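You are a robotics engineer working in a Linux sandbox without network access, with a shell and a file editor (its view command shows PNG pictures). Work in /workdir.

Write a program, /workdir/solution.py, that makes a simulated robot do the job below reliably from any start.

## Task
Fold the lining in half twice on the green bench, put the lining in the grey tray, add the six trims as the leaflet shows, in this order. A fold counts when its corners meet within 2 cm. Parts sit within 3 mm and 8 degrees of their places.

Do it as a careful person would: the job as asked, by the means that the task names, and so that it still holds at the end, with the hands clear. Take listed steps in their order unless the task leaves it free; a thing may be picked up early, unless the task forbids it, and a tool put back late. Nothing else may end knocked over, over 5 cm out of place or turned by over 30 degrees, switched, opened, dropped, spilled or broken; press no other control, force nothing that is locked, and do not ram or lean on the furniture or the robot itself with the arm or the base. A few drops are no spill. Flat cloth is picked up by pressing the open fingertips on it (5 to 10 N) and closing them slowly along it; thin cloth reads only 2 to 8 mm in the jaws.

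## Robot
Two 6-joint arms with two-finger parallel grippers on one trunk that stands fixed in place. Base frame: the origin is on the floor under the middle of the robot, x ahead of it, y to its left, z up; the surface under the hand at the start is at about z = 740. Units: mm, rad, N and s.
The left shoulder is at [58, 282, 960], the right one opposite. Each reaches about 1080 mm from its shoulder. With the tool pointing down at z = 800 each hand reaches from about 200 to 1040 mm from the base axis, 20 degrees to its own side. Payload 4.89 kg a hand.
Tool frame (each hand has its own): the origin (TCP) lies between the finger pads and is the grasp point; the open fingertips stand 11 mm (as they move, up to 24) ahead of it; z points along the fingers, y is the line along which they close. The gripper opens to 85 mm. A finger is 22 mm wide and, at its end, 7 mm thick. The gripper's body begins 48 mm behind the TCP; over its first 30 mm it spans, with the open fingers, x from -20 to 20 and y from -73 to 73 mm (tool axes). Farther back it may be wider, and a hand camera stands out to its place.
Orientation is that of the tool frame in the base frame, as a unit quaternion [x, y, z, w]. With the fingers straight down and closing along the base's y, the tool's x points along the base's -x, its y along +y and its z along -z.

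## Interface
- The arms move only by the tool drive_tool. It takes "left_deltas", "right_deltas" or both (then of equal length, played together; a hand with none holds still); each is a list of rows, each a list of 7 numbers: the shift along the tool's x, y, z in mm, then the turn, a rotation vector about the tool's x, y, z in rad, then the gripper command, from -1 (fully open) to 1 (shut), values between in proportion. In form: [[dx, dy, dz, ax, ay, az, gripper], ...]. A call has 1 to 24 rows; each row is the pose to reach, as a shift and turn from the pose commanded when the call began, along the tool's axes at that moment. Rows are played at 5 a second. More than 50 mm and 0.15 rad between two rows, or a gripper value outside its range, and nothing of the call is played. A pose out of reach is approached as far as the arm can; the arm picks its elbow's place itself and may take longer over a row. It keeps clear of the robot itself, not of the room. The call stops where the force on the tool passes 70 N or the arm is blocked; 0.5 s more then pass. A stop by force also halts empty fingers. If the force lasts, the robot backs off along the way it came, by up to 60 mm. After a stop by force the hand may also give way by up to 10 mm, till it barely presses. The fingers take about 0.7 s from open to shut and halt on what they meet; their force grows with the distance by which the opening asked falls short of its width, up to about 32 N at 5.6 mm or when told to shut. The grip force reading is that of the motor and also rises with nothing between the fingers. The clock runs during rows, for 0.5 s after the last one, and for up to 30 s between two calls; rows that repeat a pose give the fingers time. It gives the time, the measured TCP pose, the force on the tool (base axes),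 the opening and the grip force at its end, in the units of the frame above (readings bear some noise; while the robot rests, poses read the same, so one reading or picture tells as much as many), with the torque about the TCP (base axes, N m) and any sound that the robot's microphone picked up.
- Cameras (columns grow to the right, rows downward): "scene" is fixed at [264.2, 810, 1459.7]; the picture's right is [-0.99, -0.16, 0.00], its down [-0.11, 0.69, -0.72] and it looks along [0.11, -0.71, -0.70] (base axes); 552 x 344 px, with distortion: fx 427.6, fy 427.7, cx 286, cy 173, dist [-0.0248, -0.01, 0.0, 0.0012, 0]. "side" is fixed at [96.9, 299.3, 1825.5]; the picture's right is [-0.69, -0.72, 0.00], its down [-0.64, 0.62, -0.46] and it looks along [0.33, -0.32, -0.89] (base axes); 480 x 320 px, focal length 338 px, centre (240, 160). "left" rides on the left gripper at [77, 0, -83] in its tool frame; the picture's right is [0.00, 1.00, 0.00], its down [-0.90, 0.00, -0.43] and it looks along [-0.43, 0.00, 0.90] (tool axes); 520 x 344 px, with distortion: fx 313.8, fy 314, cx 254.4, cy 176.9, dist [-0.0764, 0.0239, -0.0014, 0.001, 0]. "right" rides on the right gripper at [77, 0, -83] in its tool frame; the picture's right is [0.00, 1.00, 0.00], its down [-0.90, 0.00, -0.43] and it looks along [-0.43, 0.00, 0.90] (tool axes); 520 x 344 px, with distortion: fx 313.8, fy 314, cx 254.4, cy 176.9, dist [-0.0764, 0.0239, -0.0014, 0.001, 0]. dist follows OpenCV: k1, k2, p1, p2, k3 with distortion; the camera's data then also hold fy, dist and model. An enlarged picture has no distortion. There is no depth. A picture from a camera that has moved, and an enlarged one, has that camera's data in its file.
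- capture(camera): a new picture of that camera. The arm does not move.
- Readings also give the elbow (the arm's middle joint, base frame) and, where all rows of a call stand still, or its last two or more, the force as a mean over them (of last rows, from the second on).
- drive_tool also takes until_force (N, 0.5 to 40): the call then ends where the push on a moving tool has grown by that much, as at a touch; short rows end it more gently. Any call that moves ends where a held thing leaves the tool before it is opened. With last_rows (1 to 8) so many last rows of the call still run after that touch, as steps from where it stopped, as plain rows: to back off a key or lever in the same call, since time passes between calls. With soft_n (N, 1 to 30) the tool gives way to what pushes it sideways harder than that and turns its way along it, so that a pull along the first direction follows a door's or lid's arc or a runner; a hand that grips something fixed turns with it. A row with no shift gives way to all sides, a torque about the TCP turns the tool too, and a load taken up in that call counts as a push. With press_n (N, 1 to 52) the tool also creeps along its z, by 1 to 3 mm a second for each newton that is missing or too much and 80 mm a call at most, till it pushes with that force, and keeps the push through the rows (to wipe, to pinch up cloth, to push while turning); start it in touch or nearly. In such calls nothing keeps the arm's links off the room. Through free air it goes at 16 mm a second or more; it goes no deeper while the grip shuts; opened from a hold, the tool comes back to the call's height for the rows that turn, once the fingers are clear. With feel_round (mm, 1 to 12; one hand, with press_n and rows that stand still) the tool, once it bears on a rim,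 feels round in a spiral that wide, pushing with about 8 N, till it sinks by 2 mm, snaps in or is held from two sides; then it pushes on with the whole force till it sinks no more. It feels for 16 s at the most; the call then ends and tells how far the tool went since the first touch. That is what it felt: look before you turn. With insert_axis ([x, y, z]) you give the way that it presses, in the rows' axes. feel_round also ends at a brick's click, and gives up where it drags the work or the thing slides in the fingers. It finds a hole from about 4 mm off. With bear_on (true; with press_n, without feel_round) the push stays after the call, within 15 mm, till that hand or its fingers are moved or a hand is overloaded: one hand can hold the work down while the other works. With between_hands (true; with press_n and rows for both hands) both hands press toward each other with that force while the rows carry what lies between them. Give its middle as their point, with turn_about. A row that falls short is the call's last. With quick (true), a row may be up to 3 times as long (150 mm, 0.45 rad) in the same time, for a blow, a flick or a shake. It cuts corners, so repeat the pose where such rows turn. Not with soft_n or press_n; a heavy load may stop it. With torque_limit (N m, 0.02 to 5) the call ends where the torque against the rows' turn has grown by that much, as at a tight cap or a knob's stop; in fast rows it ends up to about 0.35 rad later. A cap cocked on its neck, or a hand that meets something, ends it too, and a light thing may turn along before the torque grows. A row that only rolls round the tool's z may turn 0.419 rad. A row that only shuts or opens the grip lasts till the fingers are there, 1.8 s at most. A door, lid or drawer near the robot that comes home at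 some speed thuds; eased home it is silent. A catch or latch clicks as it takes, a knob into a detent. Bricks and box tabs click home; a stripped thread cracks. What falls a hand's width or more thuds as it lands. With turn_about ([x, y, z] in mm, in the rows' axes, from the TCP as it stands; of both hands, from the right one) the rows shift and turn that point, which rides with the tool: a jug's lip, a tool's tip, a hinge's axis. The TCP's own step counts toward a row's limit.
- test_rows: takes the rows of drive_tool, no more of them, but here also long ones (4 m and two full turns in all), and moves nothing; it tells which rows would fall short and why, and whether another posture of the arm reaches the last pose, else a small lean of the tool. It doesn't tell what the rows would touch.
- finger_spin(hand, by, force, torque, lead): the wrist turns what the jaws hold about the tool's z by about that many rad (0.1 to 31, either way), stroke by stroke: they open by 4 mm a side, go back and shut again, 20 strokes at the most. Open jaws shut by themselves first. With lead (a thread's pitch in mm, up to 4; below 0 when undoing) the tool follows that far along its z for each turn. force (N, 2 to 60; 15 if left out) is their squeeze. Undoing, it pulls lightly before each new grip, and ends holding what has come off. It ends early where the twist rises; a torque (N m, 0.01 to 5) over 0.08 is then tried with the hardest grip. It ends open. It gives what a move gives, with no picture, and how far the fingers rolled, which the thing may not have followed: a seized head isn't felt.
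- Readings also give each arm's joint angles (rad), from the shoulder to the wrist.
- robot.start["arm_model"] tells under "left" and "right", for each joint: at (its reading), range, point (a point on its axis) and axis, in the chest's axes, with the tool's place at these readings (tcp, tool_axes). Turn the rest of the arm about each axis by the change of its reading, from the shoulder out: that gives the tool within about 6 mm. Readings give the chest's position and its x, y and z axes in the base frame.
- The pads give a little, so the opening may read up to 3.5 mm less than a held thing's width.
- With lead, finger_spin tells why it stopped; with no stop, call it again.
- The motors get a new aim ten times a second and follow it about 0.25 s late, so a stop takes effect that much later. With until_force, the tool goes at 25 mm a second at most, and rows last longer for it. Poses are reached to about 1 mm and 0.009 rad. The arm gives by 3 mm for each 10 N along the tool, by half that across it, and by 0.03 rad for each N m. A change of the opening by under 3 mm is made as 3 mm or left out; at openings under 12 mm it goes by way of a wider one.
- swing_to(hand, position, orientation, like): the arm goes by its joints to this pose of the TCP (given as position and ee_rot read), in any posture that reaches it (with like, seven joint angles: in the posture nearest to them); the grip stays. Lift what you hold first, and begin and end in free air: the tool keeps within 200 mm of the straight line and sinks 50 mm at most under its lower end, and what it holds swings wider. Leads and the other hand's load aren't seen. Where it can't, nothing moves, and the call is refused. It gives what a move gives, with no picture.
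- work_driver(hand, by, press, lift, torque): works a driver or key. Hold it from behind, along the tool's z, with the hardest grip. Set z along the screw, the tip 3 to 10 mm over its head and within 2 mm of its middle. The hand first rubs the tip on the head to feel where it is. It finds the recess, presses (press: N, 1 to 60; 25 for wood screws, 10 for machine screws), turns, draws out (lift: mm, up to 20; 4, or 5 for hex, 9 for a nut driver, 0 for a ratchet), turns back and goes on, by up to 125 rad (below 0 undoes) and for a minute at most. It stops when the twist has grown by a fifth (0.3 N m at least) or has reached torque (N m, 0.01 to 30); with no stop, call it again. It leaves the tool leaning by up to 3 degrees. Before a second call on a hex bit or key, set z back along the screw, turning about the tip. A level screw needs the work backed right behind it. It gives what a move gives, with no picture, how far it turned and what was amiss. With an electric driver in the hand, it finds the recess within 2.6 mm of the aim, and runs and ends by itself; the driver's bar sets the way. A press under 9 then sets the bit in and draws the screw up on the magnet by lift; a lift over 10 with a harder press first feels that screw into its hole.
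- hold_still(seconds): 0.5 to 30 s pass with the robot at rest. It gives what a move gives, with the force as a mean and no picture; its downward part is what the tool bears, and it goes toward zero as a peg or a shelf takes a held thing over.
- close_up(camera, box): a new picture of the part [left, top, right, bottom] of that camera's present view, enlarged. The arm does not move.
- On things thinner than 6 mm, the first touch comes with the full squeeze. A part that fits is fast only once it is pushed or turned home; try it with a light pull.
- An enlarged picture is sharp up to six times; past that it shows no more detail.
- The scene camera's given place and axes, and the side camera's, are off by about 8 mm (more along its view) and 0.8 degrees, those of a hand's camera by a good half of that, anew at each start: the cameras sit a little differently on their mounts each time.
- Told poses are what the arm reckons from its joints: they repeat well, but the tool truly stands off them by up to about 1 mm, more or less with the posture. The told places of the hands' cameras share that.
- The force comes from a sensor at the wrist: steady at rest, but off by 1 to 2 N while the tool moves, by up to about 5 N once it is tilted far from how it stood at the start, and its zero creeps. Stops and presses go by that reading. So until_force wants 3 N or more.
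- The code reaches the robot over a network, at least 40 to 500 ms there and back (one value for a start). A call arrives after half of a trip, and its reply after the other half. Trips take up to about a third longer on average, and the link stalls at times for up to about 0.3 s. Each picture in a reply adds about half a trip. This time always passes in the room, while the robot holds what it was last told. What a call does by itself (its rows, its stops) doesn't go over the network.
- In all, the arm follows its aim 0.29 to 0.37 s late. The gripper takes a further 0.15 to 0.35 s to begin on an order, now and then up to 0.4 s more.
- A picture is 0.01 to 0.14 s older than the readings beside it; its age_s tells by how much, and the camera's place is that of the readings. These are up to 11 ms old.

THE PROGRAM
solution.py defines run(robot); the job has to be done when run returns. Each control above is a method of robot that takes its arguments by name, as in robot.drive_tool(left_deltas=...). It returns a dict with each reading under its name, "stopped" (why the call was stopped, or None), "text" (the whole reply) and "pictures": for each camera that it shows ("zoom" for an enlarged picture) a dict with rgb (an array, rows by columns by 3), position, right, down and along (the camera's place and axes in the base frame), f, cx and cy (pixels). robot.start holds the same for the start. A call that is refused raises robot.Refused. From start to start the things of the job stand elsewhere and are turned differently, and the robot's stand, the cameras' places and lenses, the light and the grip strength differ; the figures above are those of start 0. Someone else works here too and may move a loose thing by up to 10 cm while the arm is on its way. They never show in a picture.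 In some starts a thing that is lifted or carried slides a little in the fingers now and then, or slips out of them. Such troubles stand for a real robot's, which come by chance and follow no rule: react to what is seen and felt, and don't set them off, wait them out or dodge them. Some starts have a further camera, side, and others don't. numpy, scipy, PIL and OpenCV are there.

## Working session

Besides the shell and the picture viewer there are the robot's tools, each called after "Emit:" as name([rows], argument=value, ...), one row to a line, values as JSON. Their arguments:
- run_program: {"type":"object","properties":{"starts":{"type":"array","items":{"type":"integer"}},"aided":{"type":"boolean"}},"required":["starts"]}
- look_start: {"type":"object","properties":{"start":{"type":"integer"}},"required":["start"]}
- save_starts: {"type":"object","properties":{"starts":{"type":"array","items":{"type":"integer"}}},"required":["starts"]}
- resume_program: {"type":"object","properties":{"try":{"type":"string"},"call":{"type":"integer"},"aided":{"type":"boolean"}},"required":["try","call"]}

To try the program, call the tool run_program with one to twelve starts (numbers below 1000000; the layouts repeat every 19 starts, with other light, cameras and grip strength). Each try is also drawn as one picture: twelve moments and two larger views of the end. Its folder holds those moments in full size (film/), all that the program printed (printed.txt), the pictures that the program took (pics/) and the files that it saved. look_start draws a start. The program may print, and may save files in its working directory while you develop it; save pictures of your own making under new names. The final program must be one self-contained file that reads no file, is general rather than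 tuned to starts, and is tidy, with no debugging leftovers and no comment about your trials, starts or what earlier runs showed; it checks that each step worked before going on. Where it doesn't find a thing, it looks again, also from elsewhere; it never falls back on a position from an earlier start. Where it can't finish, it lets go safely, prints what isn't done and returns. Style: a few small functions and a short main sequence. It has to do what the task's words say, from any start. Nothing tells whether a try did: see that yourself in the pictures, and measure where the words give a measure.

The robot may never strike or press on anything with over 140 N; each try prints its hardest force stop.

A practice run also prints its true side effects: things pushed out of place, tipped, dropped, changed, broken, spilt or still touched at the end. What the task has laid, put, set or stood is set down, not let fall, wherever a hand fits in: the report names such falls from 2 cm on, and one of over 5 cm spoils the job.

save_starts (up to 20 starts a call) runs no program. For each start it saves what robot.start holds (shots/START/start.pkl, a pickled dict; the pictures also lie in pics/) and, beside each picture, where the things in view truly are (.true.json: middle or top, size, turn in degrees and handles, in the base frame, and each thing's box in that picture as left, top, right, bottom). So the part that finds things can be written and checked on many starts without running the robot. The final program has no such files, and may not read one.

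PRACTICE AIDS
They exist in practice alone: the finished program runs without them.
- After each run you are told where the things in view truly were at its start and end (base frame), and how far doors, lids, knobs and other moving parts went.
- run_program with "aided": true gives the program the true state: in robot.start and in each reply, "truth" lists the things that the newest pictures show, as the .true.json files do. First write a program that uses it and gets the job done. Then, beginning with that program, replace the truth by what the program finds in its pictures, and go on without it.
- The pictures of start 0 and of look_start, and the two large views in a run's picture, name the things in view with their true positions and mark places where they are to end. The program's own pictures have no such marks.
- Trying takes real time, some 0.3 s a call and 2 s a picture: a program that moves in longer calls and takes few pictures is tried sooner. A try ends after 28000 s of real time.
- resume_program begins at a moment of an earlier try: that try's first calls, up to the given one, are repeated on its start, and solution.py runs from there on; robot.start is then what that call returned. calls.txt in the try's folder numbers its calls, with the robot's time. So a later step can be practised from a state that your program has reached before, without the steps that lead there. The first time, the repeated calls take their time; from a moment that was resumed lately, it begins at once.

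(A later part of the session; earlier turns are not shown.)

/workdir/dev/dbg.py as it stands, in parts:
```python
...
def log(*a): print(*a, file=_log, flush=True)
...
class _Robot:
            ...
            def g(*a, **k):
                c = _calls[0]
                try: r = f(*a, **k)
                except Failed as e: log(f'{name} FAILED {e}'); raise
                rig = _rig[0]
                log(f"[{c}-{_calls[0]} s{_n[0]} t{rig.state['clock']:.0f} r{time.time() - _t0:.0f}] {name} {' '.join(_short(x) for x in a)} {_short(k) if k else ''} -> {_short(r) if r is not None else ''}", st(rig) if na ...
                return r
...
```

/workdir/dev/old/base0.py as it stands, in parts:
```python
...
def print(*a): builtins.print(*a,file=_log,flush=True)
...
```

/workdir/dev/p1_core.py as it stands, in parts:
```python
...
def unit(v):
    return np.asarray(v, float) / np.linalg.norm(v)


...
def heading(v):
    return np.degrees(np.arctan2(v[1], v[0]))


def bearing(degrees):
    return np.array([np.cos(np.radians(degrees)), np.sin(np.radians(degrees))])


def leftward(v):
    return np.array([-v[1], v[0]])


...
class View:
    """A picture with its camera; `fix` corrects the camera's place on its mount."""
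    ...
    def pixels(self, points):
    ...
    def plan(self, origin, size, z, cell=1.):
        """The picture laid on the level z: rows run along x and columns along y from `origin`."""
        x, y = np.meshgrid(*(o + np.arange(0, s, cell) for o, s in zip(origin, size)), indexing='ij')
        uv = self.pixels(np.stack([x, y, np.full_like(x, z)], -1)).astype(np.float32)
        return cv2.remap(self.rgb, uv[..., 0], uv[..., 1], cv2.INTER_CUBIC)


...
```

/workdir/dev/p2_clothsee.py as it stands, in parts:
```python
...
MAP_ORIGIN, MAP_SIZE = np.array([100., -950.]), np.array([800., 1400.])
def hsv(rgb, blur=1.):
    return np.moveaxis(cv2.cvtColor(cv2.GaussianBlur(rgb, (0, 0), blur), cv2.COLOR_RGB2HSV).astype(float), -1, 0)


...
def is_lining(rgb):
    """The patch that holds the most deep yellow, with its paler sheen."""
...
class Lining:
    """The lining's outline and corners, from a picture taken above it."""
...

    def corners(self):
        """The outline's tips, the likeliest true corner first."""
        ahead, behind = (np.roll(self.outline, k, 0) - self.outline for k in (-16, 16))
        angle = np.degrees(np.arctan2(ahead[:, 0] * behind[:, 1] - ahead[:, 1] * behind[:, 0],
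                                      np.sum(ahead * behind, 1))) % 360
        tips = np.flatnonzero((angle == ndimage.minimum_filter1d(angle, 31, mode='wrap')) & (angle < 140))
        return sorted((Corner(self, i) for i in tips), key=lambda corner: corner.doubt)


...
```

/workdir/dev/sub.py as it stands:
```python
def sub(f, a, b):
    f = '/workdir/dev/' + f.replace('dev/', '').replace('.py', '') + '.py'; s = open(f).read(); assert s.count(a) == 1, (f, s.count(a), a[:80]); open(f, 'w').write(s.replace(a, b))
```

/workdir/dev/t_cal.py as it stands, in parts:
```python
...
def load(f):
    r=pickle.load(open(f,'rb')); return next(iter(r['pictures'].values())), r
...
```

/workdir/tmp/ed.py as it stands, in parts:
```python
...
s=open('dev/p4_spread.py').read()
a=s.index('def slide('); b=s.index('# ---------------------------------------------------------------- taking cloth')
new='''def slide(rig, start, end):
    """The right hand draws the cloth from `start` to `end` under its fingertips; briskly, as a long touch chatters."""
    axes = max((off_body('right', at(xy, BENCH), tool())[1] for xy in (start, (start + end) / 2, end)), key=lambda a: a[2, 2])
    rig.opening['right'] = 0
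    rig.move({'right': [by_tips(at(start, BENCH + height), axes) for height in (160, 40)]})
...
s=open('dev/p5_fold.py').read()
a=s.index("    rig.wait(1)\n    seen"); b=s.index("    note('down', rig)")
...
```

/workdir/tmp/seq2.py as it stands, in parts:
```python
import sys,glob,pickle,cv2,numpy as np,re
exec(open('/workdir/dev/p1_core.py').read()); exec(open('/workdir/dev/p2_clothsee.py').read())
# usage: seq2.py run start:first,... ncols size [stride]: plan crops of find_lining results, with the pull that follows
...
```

```bash
cd /workdir && cat > tmp/hg.py <<'EOF'
import re,glob,sys,numpy as np,ast
def arr(l,pre=''): return np.array(ast.literal_eval(re.search(pre+r'(\[\[.*?\]\])',l).group(1)),float)
for run in sys.argv[1:]:
  for f in sorted(glob.glob(f'runs/{run}_*/log.txt')):
    L=open(f).read().split('\n')
    try:
        c=arr([l for l in L if l.startswith('RESULT flat')][0]); s=arr([l for l in L if l.startswith('RESULT strip')][0]); h=arr([l for l in L if 'NOTE hang' in l][0])
    except IndexError: continue
    k=np.argsort(-s[:,1])
    def off(p,q):
        t=p[np.argmax(c[p,0])]; b=p[np.argmin(c[p,0])]; return tuple(int(x) for x in (q[t]-q[b]))
    print(f[5:-8].replace('_start',':'),'01' if abs(k[0]-k[1])==3 or {k[0],k[1]}=={1,2} else '12','hang L',off(k[:2],h),'R',off(k[2:],h),'strip L',off(k[:2],s)[:2],'R',off(k[2:],s)[:2])
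EOF
python3 tmp/hg.py 064 065
python3 - <<'EOF'
import json,glob,numpy as np
for n in range(19):
    t=[t for t in json.load(open(glob.glob(f'/workdir/shots/{n}/**/*scene*.true.json',recursive=True)[0]))['things'] if t['name']=='lining'][0]
    c=np.array(t['own_corners']); e=c[1]-c[0]+c[2]-c[3]; g=c[3]-c[0]+c[2]-c[1]
    print(n,int(np.degrees(np.arctan2(e[1],e[0]))),int(np.degrees(np.arctan2(g[1],g[0])))+90,end=' | ')
EOF
```

```text
064:475 01 hang L (3, 3, 0) R (5, -3, 0) strip L (3, 4) R (4, 3)
064:476 01 hang L (5, 6, 1) R (2, -5, -3) strip L (6, 4) R (4, 0)
064:477 01 hang L (28, 10, 1) R (0, 8, -4) strip L (4, 8) R (8, 8)
064:478 12 hang L (0, -1, -6) R (24, -6, -1) strip L (15, -6) R (5, -7)
064:479 01 hang L (20, 9, 0) R (4, -9, -2) strip L (3, 4) R (3, 0)
064:480 12 hang L (2, 1, -5) R (1, -6, 0) strip L (10, -3) R (3, -8)
064:481 01 hang L (13, 3, 1) R (1, -5, -3) strip L (5, 0) R (5, -3)
064:482 01 hang L (9, 8, 1) R (0, 2, 0) strip L (5, 4) R (3, 5)
064:483 01 hang L (22, -3, -19) R (1, -7, 1) strip L (39, -8) R (2, -6)
064:484 01 hang L (8, 9, 0) R (7, 3, -7) strip L (40, 39) R (9, 6)
064:485 12 hang L (2, 0, -2) R (2, -10, -3) strip L (8, -4) R (7, -9)
065:494 01 hang L (-2, 4, 0) R (1, -6, 1) strip L (4, 4) R (2, -2)
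065:495 01 hang L (4, 4, 2) R (1, -1, -1) strip L (3, 3) R (6, 2)
065:496 01 hang L (-1, 11, 2) R (1, 1, -2) strip L (8, 6) R (4, 2)
065:497 01 hang L (11, 7, 2) R (1, 3, -1) strip L (3, 4) R (5, 5)
065:498 01 hang L (0, 12, 2) R (4, 1, -5) strip L (8, 7) R (7, 0)
065:499 01 hang L (2, 4, 3) R (3, -6, 1) strip L (3, 1) R (1, -2)
065:500 01 hang L (0, 4, 2) R (1, 1, -7) strip L (6, 4) R (8, 1)
065:501 01 hang L (-2, 9, 2) R (1, -1, 0) strip L (6, 7) R (3, 0)
065:502 01 hang L (8, 8, 2) R (0, 2, -4) strip L (4, 3) R (-1, -2)
065:503 01 hang L (0, 4, 6) R (1, -4, -1) strip L (4, 2) R (4, 0)
065:504 12 hang L (1, 3, -1) R (10, -7, -2) strip L (8, -5) R (4, -8)
065:505 01 hang L (14, 7, 3) R (0, 5, 1) strip L (5, 3) R (1, 5)
0 129 124 | 1 110 104 | 2 141 92 | 3 134 133 | 4 123 81 | 5 118 104 | 6 138 109 | 7 112 64 | 8 106 71 | 9 128 98 | 10 96 96 | 11 109 111 | 12 132 70 | 13 128 125 | 14 111 108 | 15 127 122 | 16 135 131 | 17 124 99 | 18 105 95 | 
```

```bash
cd /workdir && cat tmp/load.py; cat > tmp/bias.py <<'EOF'
exec(open('/workdir/tmp/load.py').read())
ims=[]
for d in sorted(glob.glob('/workdir/runs/06[45]_*')):
    out=[]
    for f in sorted(glob.glob(d+'/s[0-9]*_r.pkl'))[8:]:
        k=pickle.load(open(f,'rb')); t=[t for t in k['r'].get('truth',[]) if t['name']=='lining']
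        if not t or t[0]['lies_open']<0.8 or 'right' not in k['r']['pictures']: continue
        v=View(k['r']['pictures']['right'],k['fix']); L=Lining(v); c=np.array(t[0]['own_corners'])[:,:2]
        e=c[1]-c[0]+c[2]-c[3]; g=c[3]-c[0]+c[2]-c[1]; e01=heading(unit(e)+leftward(unit(g)))
        e01=heading(L.ahead)+90*round((e01-heading(L.ahead))/90)
        inner=ndimage.binary_erosion(L.mask,iterations=12); res=[]
        for s in (2.5,5):
            gx,gy=[ndimage.gaussian_filter(L.shade,s,order=o)[inner] for o in ((1,0),(0,1))]
            gx-=gx.mean(); gy-=gy.mean()
            z=(gx+1j*gy); z=z*z/np.maximum(np.abs(z),1e-9); res.append((z.sum()/np.abs(z).sum()*np.exp(-2j*np.radians(e01))).imag)
        out.append('%d:%+.2f/%+.2f'%(e01,*res)); last=(L,e01)
    print(d[-12:],*out)
    L,e01=last; M=cv2.getRotationMatrix2D(tuple((L.middle-MAP_ORIGIN)[::-1]),-e01,1); M[:,2]+=170-(L.middle-MAP_ORIGIN)[::-1]
    sh=cv2.warpAffine(L.shade,M,(340,340)); ims.append(cv2.resize(np.clip(128+(sh-np.median(sh))*900,0,255).astype(np.uint8),(220,220),interpolation=cv2.INTER_AREA))
cv2.imwrite('/workdir/tmp/a.png',np.vstack([np.hstack(ims[i:i+6]) for i in range(0,24,6)]))
EOF
python3 tmp/bias.py
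```

```text
import glob,pickle,re,os,sys,json
for _f in sorted(glob.glob('/workdir/dev/p[0-9]_*.py')): exec(compile(open(_f).read(),_f,'exec'))
np.set_printoptions(precision=1, suppress=True, linewidth=200)
def views_of(d):
    d=glob.glob('/workdir/runs/'+d)[0]; fx=pickle.load(open(d+'/keep.pkl','rb'))['fix'] if os.path.exists(d+'/keep.pkl') else None; out=[]
    for f in sorted(glob.glob(d+'/s[0-9]*.pkl')):
        k=pickle.load(open(f,'rb')); v=View(next(iter(k['r']['pictures'].values())),fx[k['hand']] if fx else k['fix']); v.truth=k['r'].get('truth'); v.hand=k['hand']; v.r=k['r']; out.append(v)
    return out
064_start475 91:+0.43/+0.41 94:+0.04/-0.08 91:+0.08/+0.00 92:+0.13/+0.03 92:+0.02/-0.12 91:+0.08/-0.01 64:+0.37/+0.33 63:+0.23/+0.16 64:+0.05/-0.11 75:+0.17/+0.08 82:+0.07/-0.08
064_start476 120:+0.29/+0.28 127:-0.06/-0.08 122:+0.08/+0.08 124:+0.16/+0.14 124:+0.11/+0.06
064_start477 118:+0.02/-0.02 115:+0.28/+0.27 115:+0.11/+0.02 115:+0.09/+0.00 136:+0.15/+0.14 138:+0.14/+0.12 136:+0.09/+0.04 136:+0.09/+0.03 130:+0.14/+0.12 130:+0.14/+0.13
064_start478 84:+0.30/+0.30 94:+0.07/+0.01 95:+0.04/-0.02 90:+0.16/+0.17 64:+0.07/-0.05 64:+0.07/-0.05 61:+0.13/+0.07 62:+0.06/-0.03 61:+0.05/-0.07 63:+0.05/-0.09 71:+0.05/-0.07 62:+0.33/+0.35 39:+0.05/+0.00 39:+0.06/+0.04 40:+0.08/+0.03 38:+0.10/+0.10
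064_start479 103:+0.08/+0.09 97:+0.22/+0.27 98:+0.08/+0.06 102:+0.09/+0.05 101:+0.07/+0.04 105:+0.07/+0.05 122:+0.05/+0.02 123:+0.01/-0.03 112:+0.05/+0.00
064_start480 80:+0.23/+0.21 75:+0.26/+0.25 76:+0.03/-0.12 77:+0.03/-0.10 75:+0.17/+0.08 44:-0.03/-0.09 44:-0.02/-0.04
064_start481 94:+0.35/+0.37 97:+0.31/+0.35 97:+0.10/+0.10 74:+0.10/+0.03 74:+0.10/+0.05 74:+0.11/+0.08 84:+0.08/+0.04
064_start482 100:+0.23/+0.25 99:+0.37/+0.39 92:+0.30/+0.32 71:+0.24/+0.24 73:+0.13/+0.09 71:+0.19/+0.18 73:+0.11/+0.07 76:+0.12/+0.07 79:+0.11/+0.06 80:+0.11/+0.05 81:+0.12/+0.03 81:+0.09/-0.00
064_start483 110:+0.36/+0.35 108:+0.29/+0.30 107:+0.12/+0.06 106:+0.19/+0.20 134:+0.14/+0.12 135:+0.09/+0.06 133:+0.07/+0.03 145:+0.14/+0.16 157:+0.07/+0.06 157:+0.10/+0.12 131:+0.42/+0.42 130:+0.40/+0.42
064_start484 130:+0.08/+0.06 129:+0.15/+0.14 131:+0.16/+0.15 131:+0.05/+0.00 131:+0.12/+0.09 129:+0.06/+0.03 128:+0.07/+0.04
064_start485 77:+0.36/+0.37 79:+0.12/+0.10 75:+0.42/+0.44 75:+0.02/-0.06 70:+0.31/+0.30 66:+0.27/+0.23 70:+0.14/+0.05 37:-0.15/-0.20
064_start486 102:-0.04/-0.07 102:+0.02/+0.00 93:+0.28/+0.31 105:+0.01/+0.01 95:+0.20/+0.23 98:+0.06/+0.06
065_start494 100:+0.04/-0.04 108:+0.11/+0.04
065_start495 102:+0.18/+0.16
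065_start496 114:+0.18/+0.19 113:+0.09/+0.03
065_start497 86:+0.21/+0.23 92:+0.04/+0.01 104:+0.10/+0.12
065_start498 114:+0.33/+0.35 100:+0.43/+0.49 105:+0.40/+0.46 106:+0.11/+0.09 108:+0.14/+0.14
065_start499 99:+0.22/+0.20 99:+0.09/-0.01 99:+0.10/+0.05 98:+0.06/+0.00 98:+0.07/-0.03
065_start500 123:+0.05/+0.02 104:+0.37/+0.41 104:+0.10/+0.10 109:+0.15/+0.16
065_start501 102:+0.18/+0.19 104:+0.07/+0.04 99:+0.15/+0.15 102:+0.11/+0.06 104:+0.10/+0.04
065_start502 107:-0.09/-0.15 97:+0.15/+0.13 97:+0.06/-0.06 115:+0.10/+0.02
065_start503 111:+0.29/+0.30 107:+0.26/+0.24 106:+0.11/+0.03 106:+0.11/+0.04 109:+0.05/-0.06 112:-0.00/-0.14
065_start504 75:+0.40/+0.40 69:+0.40/+0.40 69:+0.16/+0.09 50:+0.05/+0.02 48:+0.20/+0.19
065_start505 101:+0.11/+0.06 103:+0.12/+0.09 118:+0.13/+0.12
```

View /workdir/tmp/a.png

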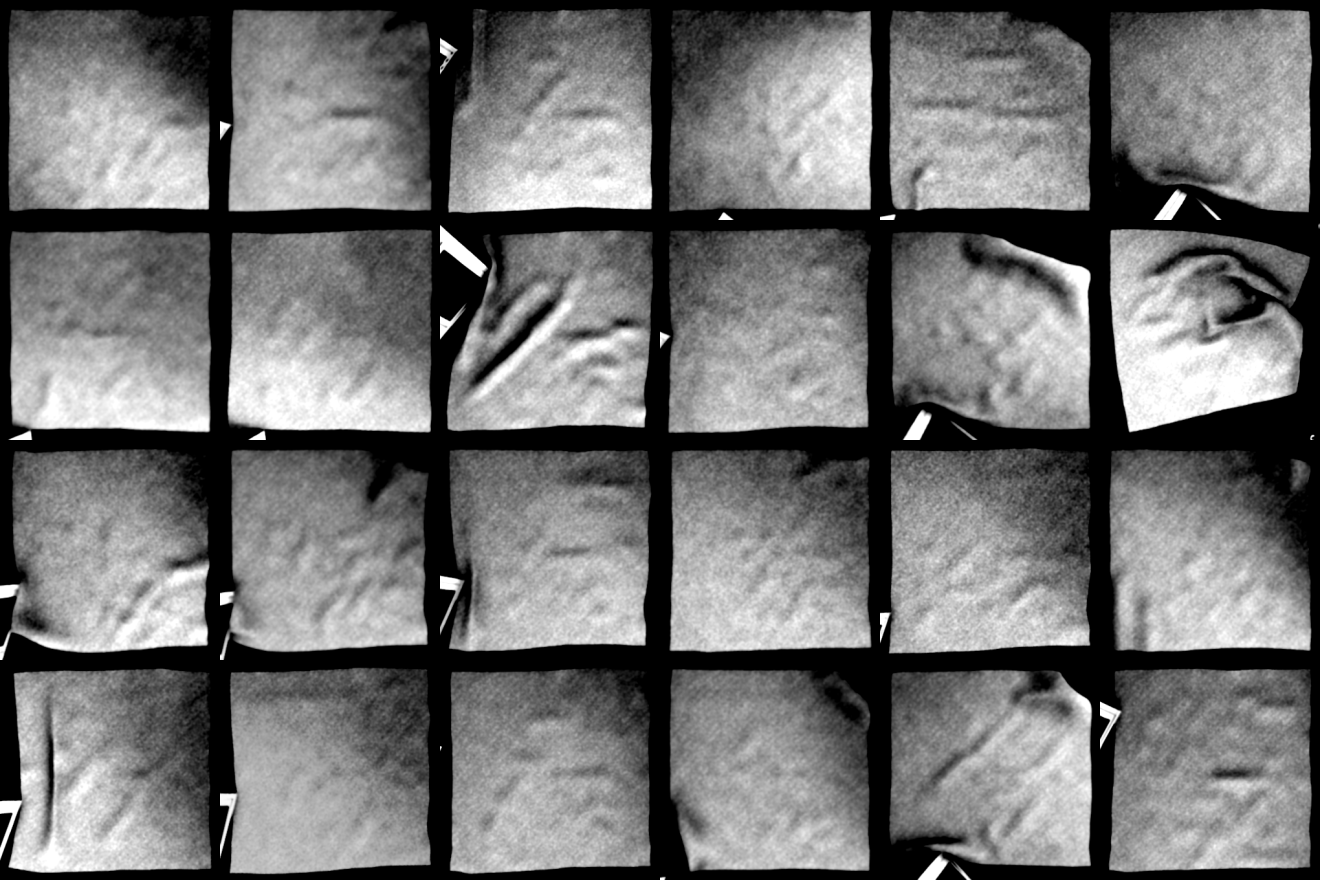

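```bash
cd /workdir && cat > tmp/bias.py <<'EOF'
exec(open('/workdir/tmp/load.py').read())
acc=0; allr=[]
for d in sorted(glob.glob('/workdir/runs/06[145]_*')):
    out=[]
    for f in sorted(glob.glob(d+'/s[0-9]*_r.pkl'))[8:][::-1]:
        k=pickle.load(open(f,'rb')); t=[t for t in k['r'].get('truth',[]) if t['name']=='lining']
        if not t or t[0]['lies_open']<0.85 or 'right' not in k['r']['pictures']: continue
        v=View(k['r']['pictures']['right'],k['fix']); L=Lining(v); c=np.array(t[0]['own_corners'])[:,:2]
        e=c[1]-c[0]+c[2]-c[3]; g=c[3]-c[0]+c[2]-c[1]; e01=heading(unit(e)+leftward(unit(g)))
        e01=heading(L.ahead)+90*round((e01-heading(L.ahead))/90)
        a=bearing(e01); u,w=np.meshgrid(np.arange(-128,128.),np.arange(-128,128.),indexing='ij')
        p=L.middle+u[...,None]*a+w[...,None]*leftward(a)
        sh=ndimage.map_coordinates(np.log(L.plan[...,:2].sum(-1)+1.),np.moveaxis(p-MAP_ORIGIN,-1,0),order=1)
        sh=np.clip(sh-ndimage.gaussian_filter(sh,4),-.04,.04)
        F=np.abs(np.fft.fftshift(np.fft.fft2(sh*np.outer(np.hanning(256),np.hanning(256)))))**2; acc=acc+F/F.mean()
        res=[]
        for s in (1,1.5,2.2):
            gx,gy=[ndimage.gaussian_filter(sh,s,order=o) for o in ((1,0),(0,1))]
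            z=(gx+1j*gy); z=z*z/np.maximum(np.abs(z),1e-9); res.append((z.sum()/np.abs(z).sum()).imag)
        allr.append(res)
        if len(allr)%3==0: break
allr=np.array(allr); np.set_printoptions(precision=3); print(len(allr),allr.mean(0),allr.std(0),allr.min(0))
im=np.log(acc); im=(im-np.percentile(im,5))/(im.max()-np.percentile(im,5))
cv2.imwrite('/workdir/tmp/a.png',cv2.resize((np.clip(im,0,1)*255).astype(np.uint8),(512,512)))
i=np.argsort(-acc.ravel())[:12]; print([(tuple(np.array(np.unravel_index(j,acc.shape))-128),int(acc.ravel()[j]/len(allr))) for j in i])
EOF
python3 tmp/bias.py
```

```text
90 [0.099 0.136 0.15 ] [0.038 0.048 0.06 ] [-0.034 -0.048 -0.069]
[((np.int64(-19), np.int64(-19)), 836), ((np.int64(19), np.int64(19)), 836), ((np.int64(18), np.int64(19)), 711), ((np.int64(-18), np.int64(-19)), 711), ((np.int64(-19), np.int64(-20)), 359), ((np.int64(19), np.int64(20)), 359), ((np.int64(-18), np.int64(-20)), 306), ((np.int64(18), np.int64(20)), 306), ((np.int64(19), np.int64(18)), 259), ((np.int64(-19), np.int64(-18)), 259), ((np.int64(18), np.int64(18)), 187), ((np.int64(-18), np.int64(-18)), 187)]
```

View /workdir/tmp/a.png

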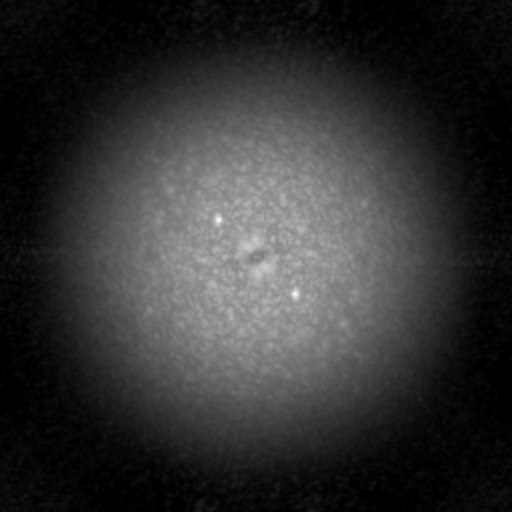

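```bash
cd /workdir && cat > tmp/ed.py <<'EOF'
from sub import sub
sub('p2_clothsee', '''    def corners(self):
        """The outline's tips''', '''    def twill(self, way):
        """The strength of the weave's ribs that lie across `way`."""
        ribs = np.clip(self.shade - ndimage.gaussian_filter(self.shade, 4), -0.03, 0.03) * ndimage.binary_erosion(self.mask, iterations=8)
        power = ndimage.gaussian_filter(np.abs(np.fft.fft2(ribs)) ** 2, (1.5, 2.5))
        waves = np.stack(np.meshgrid(*map(np.fft.fftfreq, ribs.shape), indexing='ij'), -1)
        return power[(np.abs(waves @ way - 0.11) < 0.025) & (np.abs(waves @ leftward(way)) < 0.02)].max()

    def corners(self):
        """The outline's tips''')
EOF
PYTHONPATH=dev python3 tmp/ed.py; cat > tmp/bias.py <<'EOF'
exec(open('/workdir/tmp/load.py').read())
import time
R=[]
for d in sorted(glob.glob('/workdir/runs/06[145]_*')):
    out=[]
    for f in sorted(glob.glob(d+'/s[0-9]*_r.pkl'))[8:][::-1]:
        k=pickle.load(open(f,'rb')); t=[t for t in k['r'].get('truth',[]) if t['name']=='lining']
        if not t or t[0]['lies_open']<0.85 or 'right' not in k['r']['pictures']: continue
        v=View(k['r']['pictures']['right'],k['fix']); L=Lining(v); c=np.array(t[0]['own_corners'])[:,:2]
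        e=c[1]-c[0]+c[2]-c[3]; g=c[3]-c[0]+c[2]-c[1]; e01=heading(unit(e)+leftward(unit(g)))
        e01=heading(L.ahead)+90*round((e01-heading(L.ahead))/90)
        t0=time.time(); out.append(L.twill(bearing(e01+45))/L.twill(bearing(e01-45))); t0=time.time()-t0
        if len(out)==4: break
    R+=out
print(np.sort(R)[:20], np.median(R), len(R), t0)
EOF
python3 tmp/bias.py; for s in 500 501 497 504; do grep -E "NOTE tail|!call" runs/065_start$s/log.txt | tail -n +1 | grep -A3 "NOTE tail" | head -5 | cut -c1-330; done
```

```text
[ 2.2  7.4  9.5  9.7 10.7 11.2 11.3 12.  15.8 15.9 16.1 16.1 16.1 16.1 16.6 16.8 16.8 17.5 18.  18.2] 43.994625 119 0.18701434135437012
  NOTE tail [ 501. -264.] 7.478862834299436 114.27253702730285 [29.8 21.5] 21 TRUE [[494, -267, 741], [515, -101, 942], [512, -104, 950], [502, -266, 741]]
  NOTE tail [ 498.2 -249.2] 18.227221118261344 114.27253702730285 [29.8 21.5] 21 TRUE [[494, -252, 741], [493, -213, 820], [490, -220, 827], [501, -249, 741]]
    !call 150 drive_tool [] stopped=None ["right hand out of reach, approached as far as the arm can: row 4 (row 4: the arm would meet the robot's body; short by 12.0 mm and 0.035 rad)", "right hand out of reach, approached as far as the arm can: row 4 (row 4: the arm would meet the robot's body; short by 12.0 mm and 0.035 rad)"
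  NOTE tail [ 497.4 -264. ] 8.266796071203865 113.62568801975931 [30.1 21.1] 21 TRUE [[496, -267, 741], [511, -97, 940], [509, -103, 952], [499, -266, 741]]
  NOTE tail [ 495.3 -245.6] 20.52112938491914 113.62568801975931 [30.1 21.1] 21 TRUE [[495, -249, 741], [488, -211, 817], [485, -220, 827], [498, -247, 741]]
    !call 150 drive_tool [] stopped=None ["right hand out of reach, approached as far as the arm can: row 3 (row 3: the arm would meet the robot's body; short by 8.0 mm and 0.017 rad)", "right hand out of reach, approached as far as the arm can: row 3 (row 3: the arm would meet the robot's body; short by 8.0 mm and 0.017 rad)"]
    !call 151 drive_tool [] stopped=None ["right hand out of reach, approached as far as the arm can: row 1 (row 1: the arm would meet the robot's body; short by 10.0 mm and 0.035 rad)", "right hand out of reach, approached as far as the arm can: row 1 (row 1: the arm would meet the robot's body; short by 10.0 mm and 0.035 rad)"
  NOTE tail [ 509.8 -262.6] 6.117192840793346 108.76663290483019 [30.3 21.6] 21 TRUE [[511, -265, 741], [531, -87, 936], [532, -99, 945], [516, -260, 741]]
  NOTE tail [ 508.6 -246.4] 17.29857218207837 108.76663290483019 [30.3 21.6] 21 TRUE [[511, -248, 741], [508, -213, 813], [505, -216, 819], [514, -242, 741]]
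    !call 133 drive_tool [] stopped=None ["right hand out of reach, approached as far as the arm can: row 2 (row 2: the arm would meet the robot's body; short by 8.0 mm and 0.0 rad)", "right hand out of reach, approached as far as the arm can: row 2 (row 2: the arm would meet the robot's body; short by 8.0 mm and 0.0 rad)"]
    !call 134 drive_tool [] stopped=None ["right hand out of reach, approached as far as the arm can: row 1 (row 1: the arm would meet the robot's body; short by 4.0 mm and 0.0 rad)", "right hand out of reach, approached as far as the arm can: row 1 (row 1: the arm would meet the robot's body; short by 4.0 mm and 0.0 rad)"]
    !call 135 drive_tool [] stopped=None ["right hand out of reach, approached as far as the arm can: row 1 (row 1: the arm would meet the robot's body; short by 4.0 mm and 0.0 rad)", "right hand out of reach, approached as far as the arm can: row 1 (row 1: the arm would meet the robot's body; short by 4.0 mm and 0.0 rad)"]
  NOTE tail [ 492.2 -215.2] 4.7531539383506525 109.86273661656247 [29.6 20.6] 30 TRUE [[515, -57, 945], [510, -65, 938], [493, -216, 742], [489, -210, 741]]
```

```bash
cd /workdir && python3 - <<'EOF'
import glob,cv2,numpy as np,pickle
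exec(open('/workdir/tmp/load.py').read())
rows=[]
for s,idx in (('495',(-9,-8,-7,-6)),('502',(-9,-8,-7,-6)),('504',(-6,-5,-4,-3))):
    f=sorted(glob.glob(f'runs/065_start{s}/s[0-9]*.pkl')); ims=[]
    for i in idx:
        i=i-1 if s!='504' else i+1
        k=pickle.load(open(f[i],'rb')); v=View(next(iter(k['r']['pictures'].values())),k['fix']); im=v.rgb[:,:,::-1].copy()
        t=[t for t in k['r']['truth'] if t['name']=='lining']
        for p in (t[0]['own_corners'] if t else []): cv2.circle(im,tuple(int(x) for x in v.pixels(np.array(p))),3,(0,0,255),-1)
        im=cv2.resize(im,(350,232),interpolation=cv2.INTER_AREA); cv2.putText(im,s+f[i][-11:-4],(3,12),0,.4,(0,255,255)); ims.append(im)
    rows.append(np.hstack(ims))
cv2.imwrite('tmp/a.png',np.vstack(rows))
EOF
```

```text
(no output)
```

View /workdir/tmp/a.png

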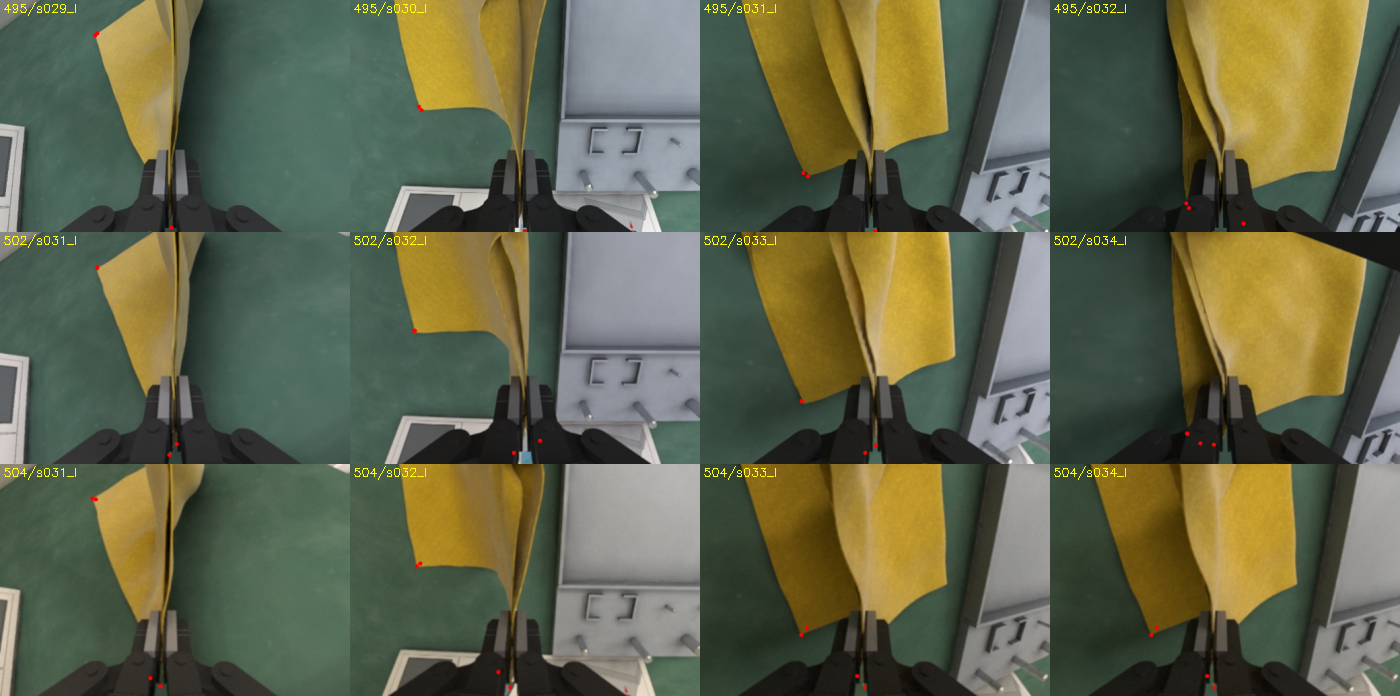

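```bash
cd /workdir && python3 - <<'EOF'
exec(open('/workdir/tmp/load.py').read())
for f in sorted(glob.glob('runs/065_start*/s[0-9]*_l.pkl')):
    k=pickle.load(open(f,'rb')); r=k['r']
    if r['left_finger_gap']>5 or not 790<r['left_position'][2]<960 or r['left_position'][1]>0 or r['right_finger_gap']>5: continue
    t=[t for t in r['truth'] if t['name']=='lining'][0]; c=np.array(t['own_corners']); c=c[np.argsort(c[:,2])[:2]]
    if abs(r['left_position'][1]-c[0,1])>200 or c[1,2]>745 or r['left_position'][2]<805: continue
    v=View(next(iter(r['pictures'].values())),k['fix']); L=Lining(v,743); cs=sorted(L.corners(),key=lambda q:np.linalg.norm(q.place-c[0,:2]))
    px=v.pixels(c.mean(0)+[-12,12,0]).astype(int); h=[int(a[px[1],px[0]]) for a in hsv(v.rgb)]
    print(f[14:-4],'z',int(r['left_position'][2]),'hsv',h,'found-L1',cs[0].place-c[0,:2],'L2-L1',(c[1]-c[0])[:2],'angle',int(cs[0].angle))
EOF
```

```text
Traceback (most recent call last):
  File "<stdin>", line 4, in <module>
KeyError: 'left_finger_gap'
```

```bash
cd /workdir && cat > tmp/tl.py <<'EOF'
exec(open('/workdir/tmp/load.py').read())
for f in sorted(glob.glob(f'runs/{sys.argv[1]}_start*/s[0-9]*_l.pkl')):
    k=pickle.load(open(f,'rb')); r=k['r']; t=[t for t in r.get('truth',[]) if t['name']=='lining']
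    if not t or 'left' not in r['pictures']: continue
    c=np.array(t[0]['own_corners']); c=c[np.argsort(c[:,2])]; v=View(r['pictures']['left'],k['fix'])
    if c[1,2]>746 or not (805<c[2,2]<835 or c[2,2]>920) or np.linalg.norm(c[0]-c[1])>30: continue
    L=Lining(v,743); cs=sorted(L.corners(),key=lambda q:np.linalg.norm(q.place-c[0,:2]))
    px=v.pixels(c[:2].mean(0)+[-12,12,0]).astype(int); h=[int(a[px[1],px[0]]) for a in hsv(v.rgb)]
    print(f[14:-4],'z',int(c[2,2]),'hsv',h,'found-mean',cs[0].place-c[:2,:2].mean(0),'L2-L1',(c[1]-c[0])[:2],'angle',int(cs[0].angle))
EOF
python3 tmp/tl.py 065
```

```text
494/s031_l z 938 hsv [24, 197, 164] found-mean [ 0.1 -0.2] L2-L1 [ 2. -2.] angle 92
494/s032_l z 817 hsv [23, 207, 95] found-mean [-1.5 -0.5] L2-L1 [ 2. -2.] angle 95
495/s030_l z 944 hsv [24, 187, 202] found-mean [0.1 3.6] L2-L1 [5. 3.] angle 94
495/s031_l z 821 hsv [23, 203, 108] found-mean [-1.4  2.7] L2-L1 [4. 4.] angle 95
496/s030_l z 938 hsv [21, 203, 172] found-mean [-0.9  3.6] L2-L1 [3. 3.] angle 94
496/s031_l z 814 hsv [21, 218, 104] found-mean [-1.6  2. ] L2-L1 [2. 3.] angle 94
497/s030_l z 936 hsv [24, 186, 199] found-mean [-3.7 -0.1] L2-L1 [5. 5.] angle 97
497/s031_l z 813 hsv [24, 201, 113] found-mean [-3.9 -1.4] L2-L1 [3. 6.] angle 95
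498/s033_l z 939 hsv [23, 199, 196] found-mean [2.2 2.8] L2-L1 [7. 2.] angle 98
498/s034_l z 818 hsv [22, 210, 131] found-mean [0.6 2.2] L2-L1 [6. 3.] angle 96
499/s033_l z 944 hsv [25, 187, 158] found-mean [ 1.  -2.2] L2-L1 [ 1. -1.] angle 92
499/s034_l z 819 hsv [24, 208, 81] found-mean [-0.9 -1.4] L2-L1 [1. 0.] angle 91
500/s033_l z 942 hsv [23, 192, 187] found-mean [3.  2.5] L2-L1 [8. 1.] angle 94
500/s034_l z 820 hsv [23, 209, 106] found-mean [0.7 1.3] L2-L1 [7. 3.] angle 95
501/s033_l z 940 hsv [23, 197, 223] found-mean [-0.1  2.5] L2-L1 [3. 1.] angle 100
501/s034_l z 817 hsv [22, 210, 120] found-mean [-1.2  2.4] L2-L1 [3. 2.] angle 97
502/s032_l z 930 hsv [23, 193, 178] found-mean [1.3 1. ] L2-L1 [0. 0.] angle 92
502/s033_l z 809 hsv [22, 205, 112] found-mean [1.7 2.9] L2-L1 [0. 0.] angle 92
503/s033_l z 943 hsv [23, 188, 204] found-mean [1.1 2.1] L2-L1 [4. 2.] angle 97
503/s034_l z 820 hsv [22, 202, 121] found-mean [0.8 2.6] L2-L1 [3. 3.] angle 97
504/s032_l z 938 hsv [22, 205, 178] found-mean [ 1.2 -2.2] L2-L1 [ 4. -6.] angle 91
504/s033_l z 813 hsv [21, 221, 97] found-mean [ 4.4 80.8] L2-L1 [ 5. -5.] angle 53
504/s034_l z 813 hsv [22, 219, 99] found-mean [ 4.3 80.5] L2-L1 [ 5. -5.] angle 54
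505/s031_l z 933 hsv [22, 208, 162] found-mean [-0.8 -0.1] L2-L1 [1. 5.] angle 88
505/s032_l z 811 hsv [22, 221, 98] found-mean [-1.7 -2.2] L2-L1 [0. 5.] angle 89
```

```bash
cd /workdir && python3 - <<'EOF'
exec(open('/workdir/tmp/load.py').read())
k=pickle.load(open('runs/065_start504/s033_l.pkl','rb')); v=View(k['r']['pictures']['left'],k['fix']); L=Lining(v,743)
s=np.s_[230:460,620:950]; h=hsv(L.plan)
ims=[L.plan[s][:,:,::-1],*[np.repeat((m[s]*255).astype(np.uint8)[...,None],3,2) for m in (is_lining(L.plan),L.mask)]]
cv2.imwrite('tmp/a.png',np.hstack(ims)); print(*[a[340,730:800:4] for a in h],sep='\n')
EOF
```

```text
[51. 48. 22. 21. 21. 22. 21. 21. 22. 21. 22. 22. 22. 21. 22. 21. 21. 21.]
[ 65.  69. 196. 222. 222. 223. 223. 224. 226. 225. 230. 230. 231. 231. 233. 236. 238. 168.]
[ 55.  48.  87. 107. 109. 105. 103. 100.  97.  95.  92.  91.  86.  84.  82.  80.  75. 141.]
```

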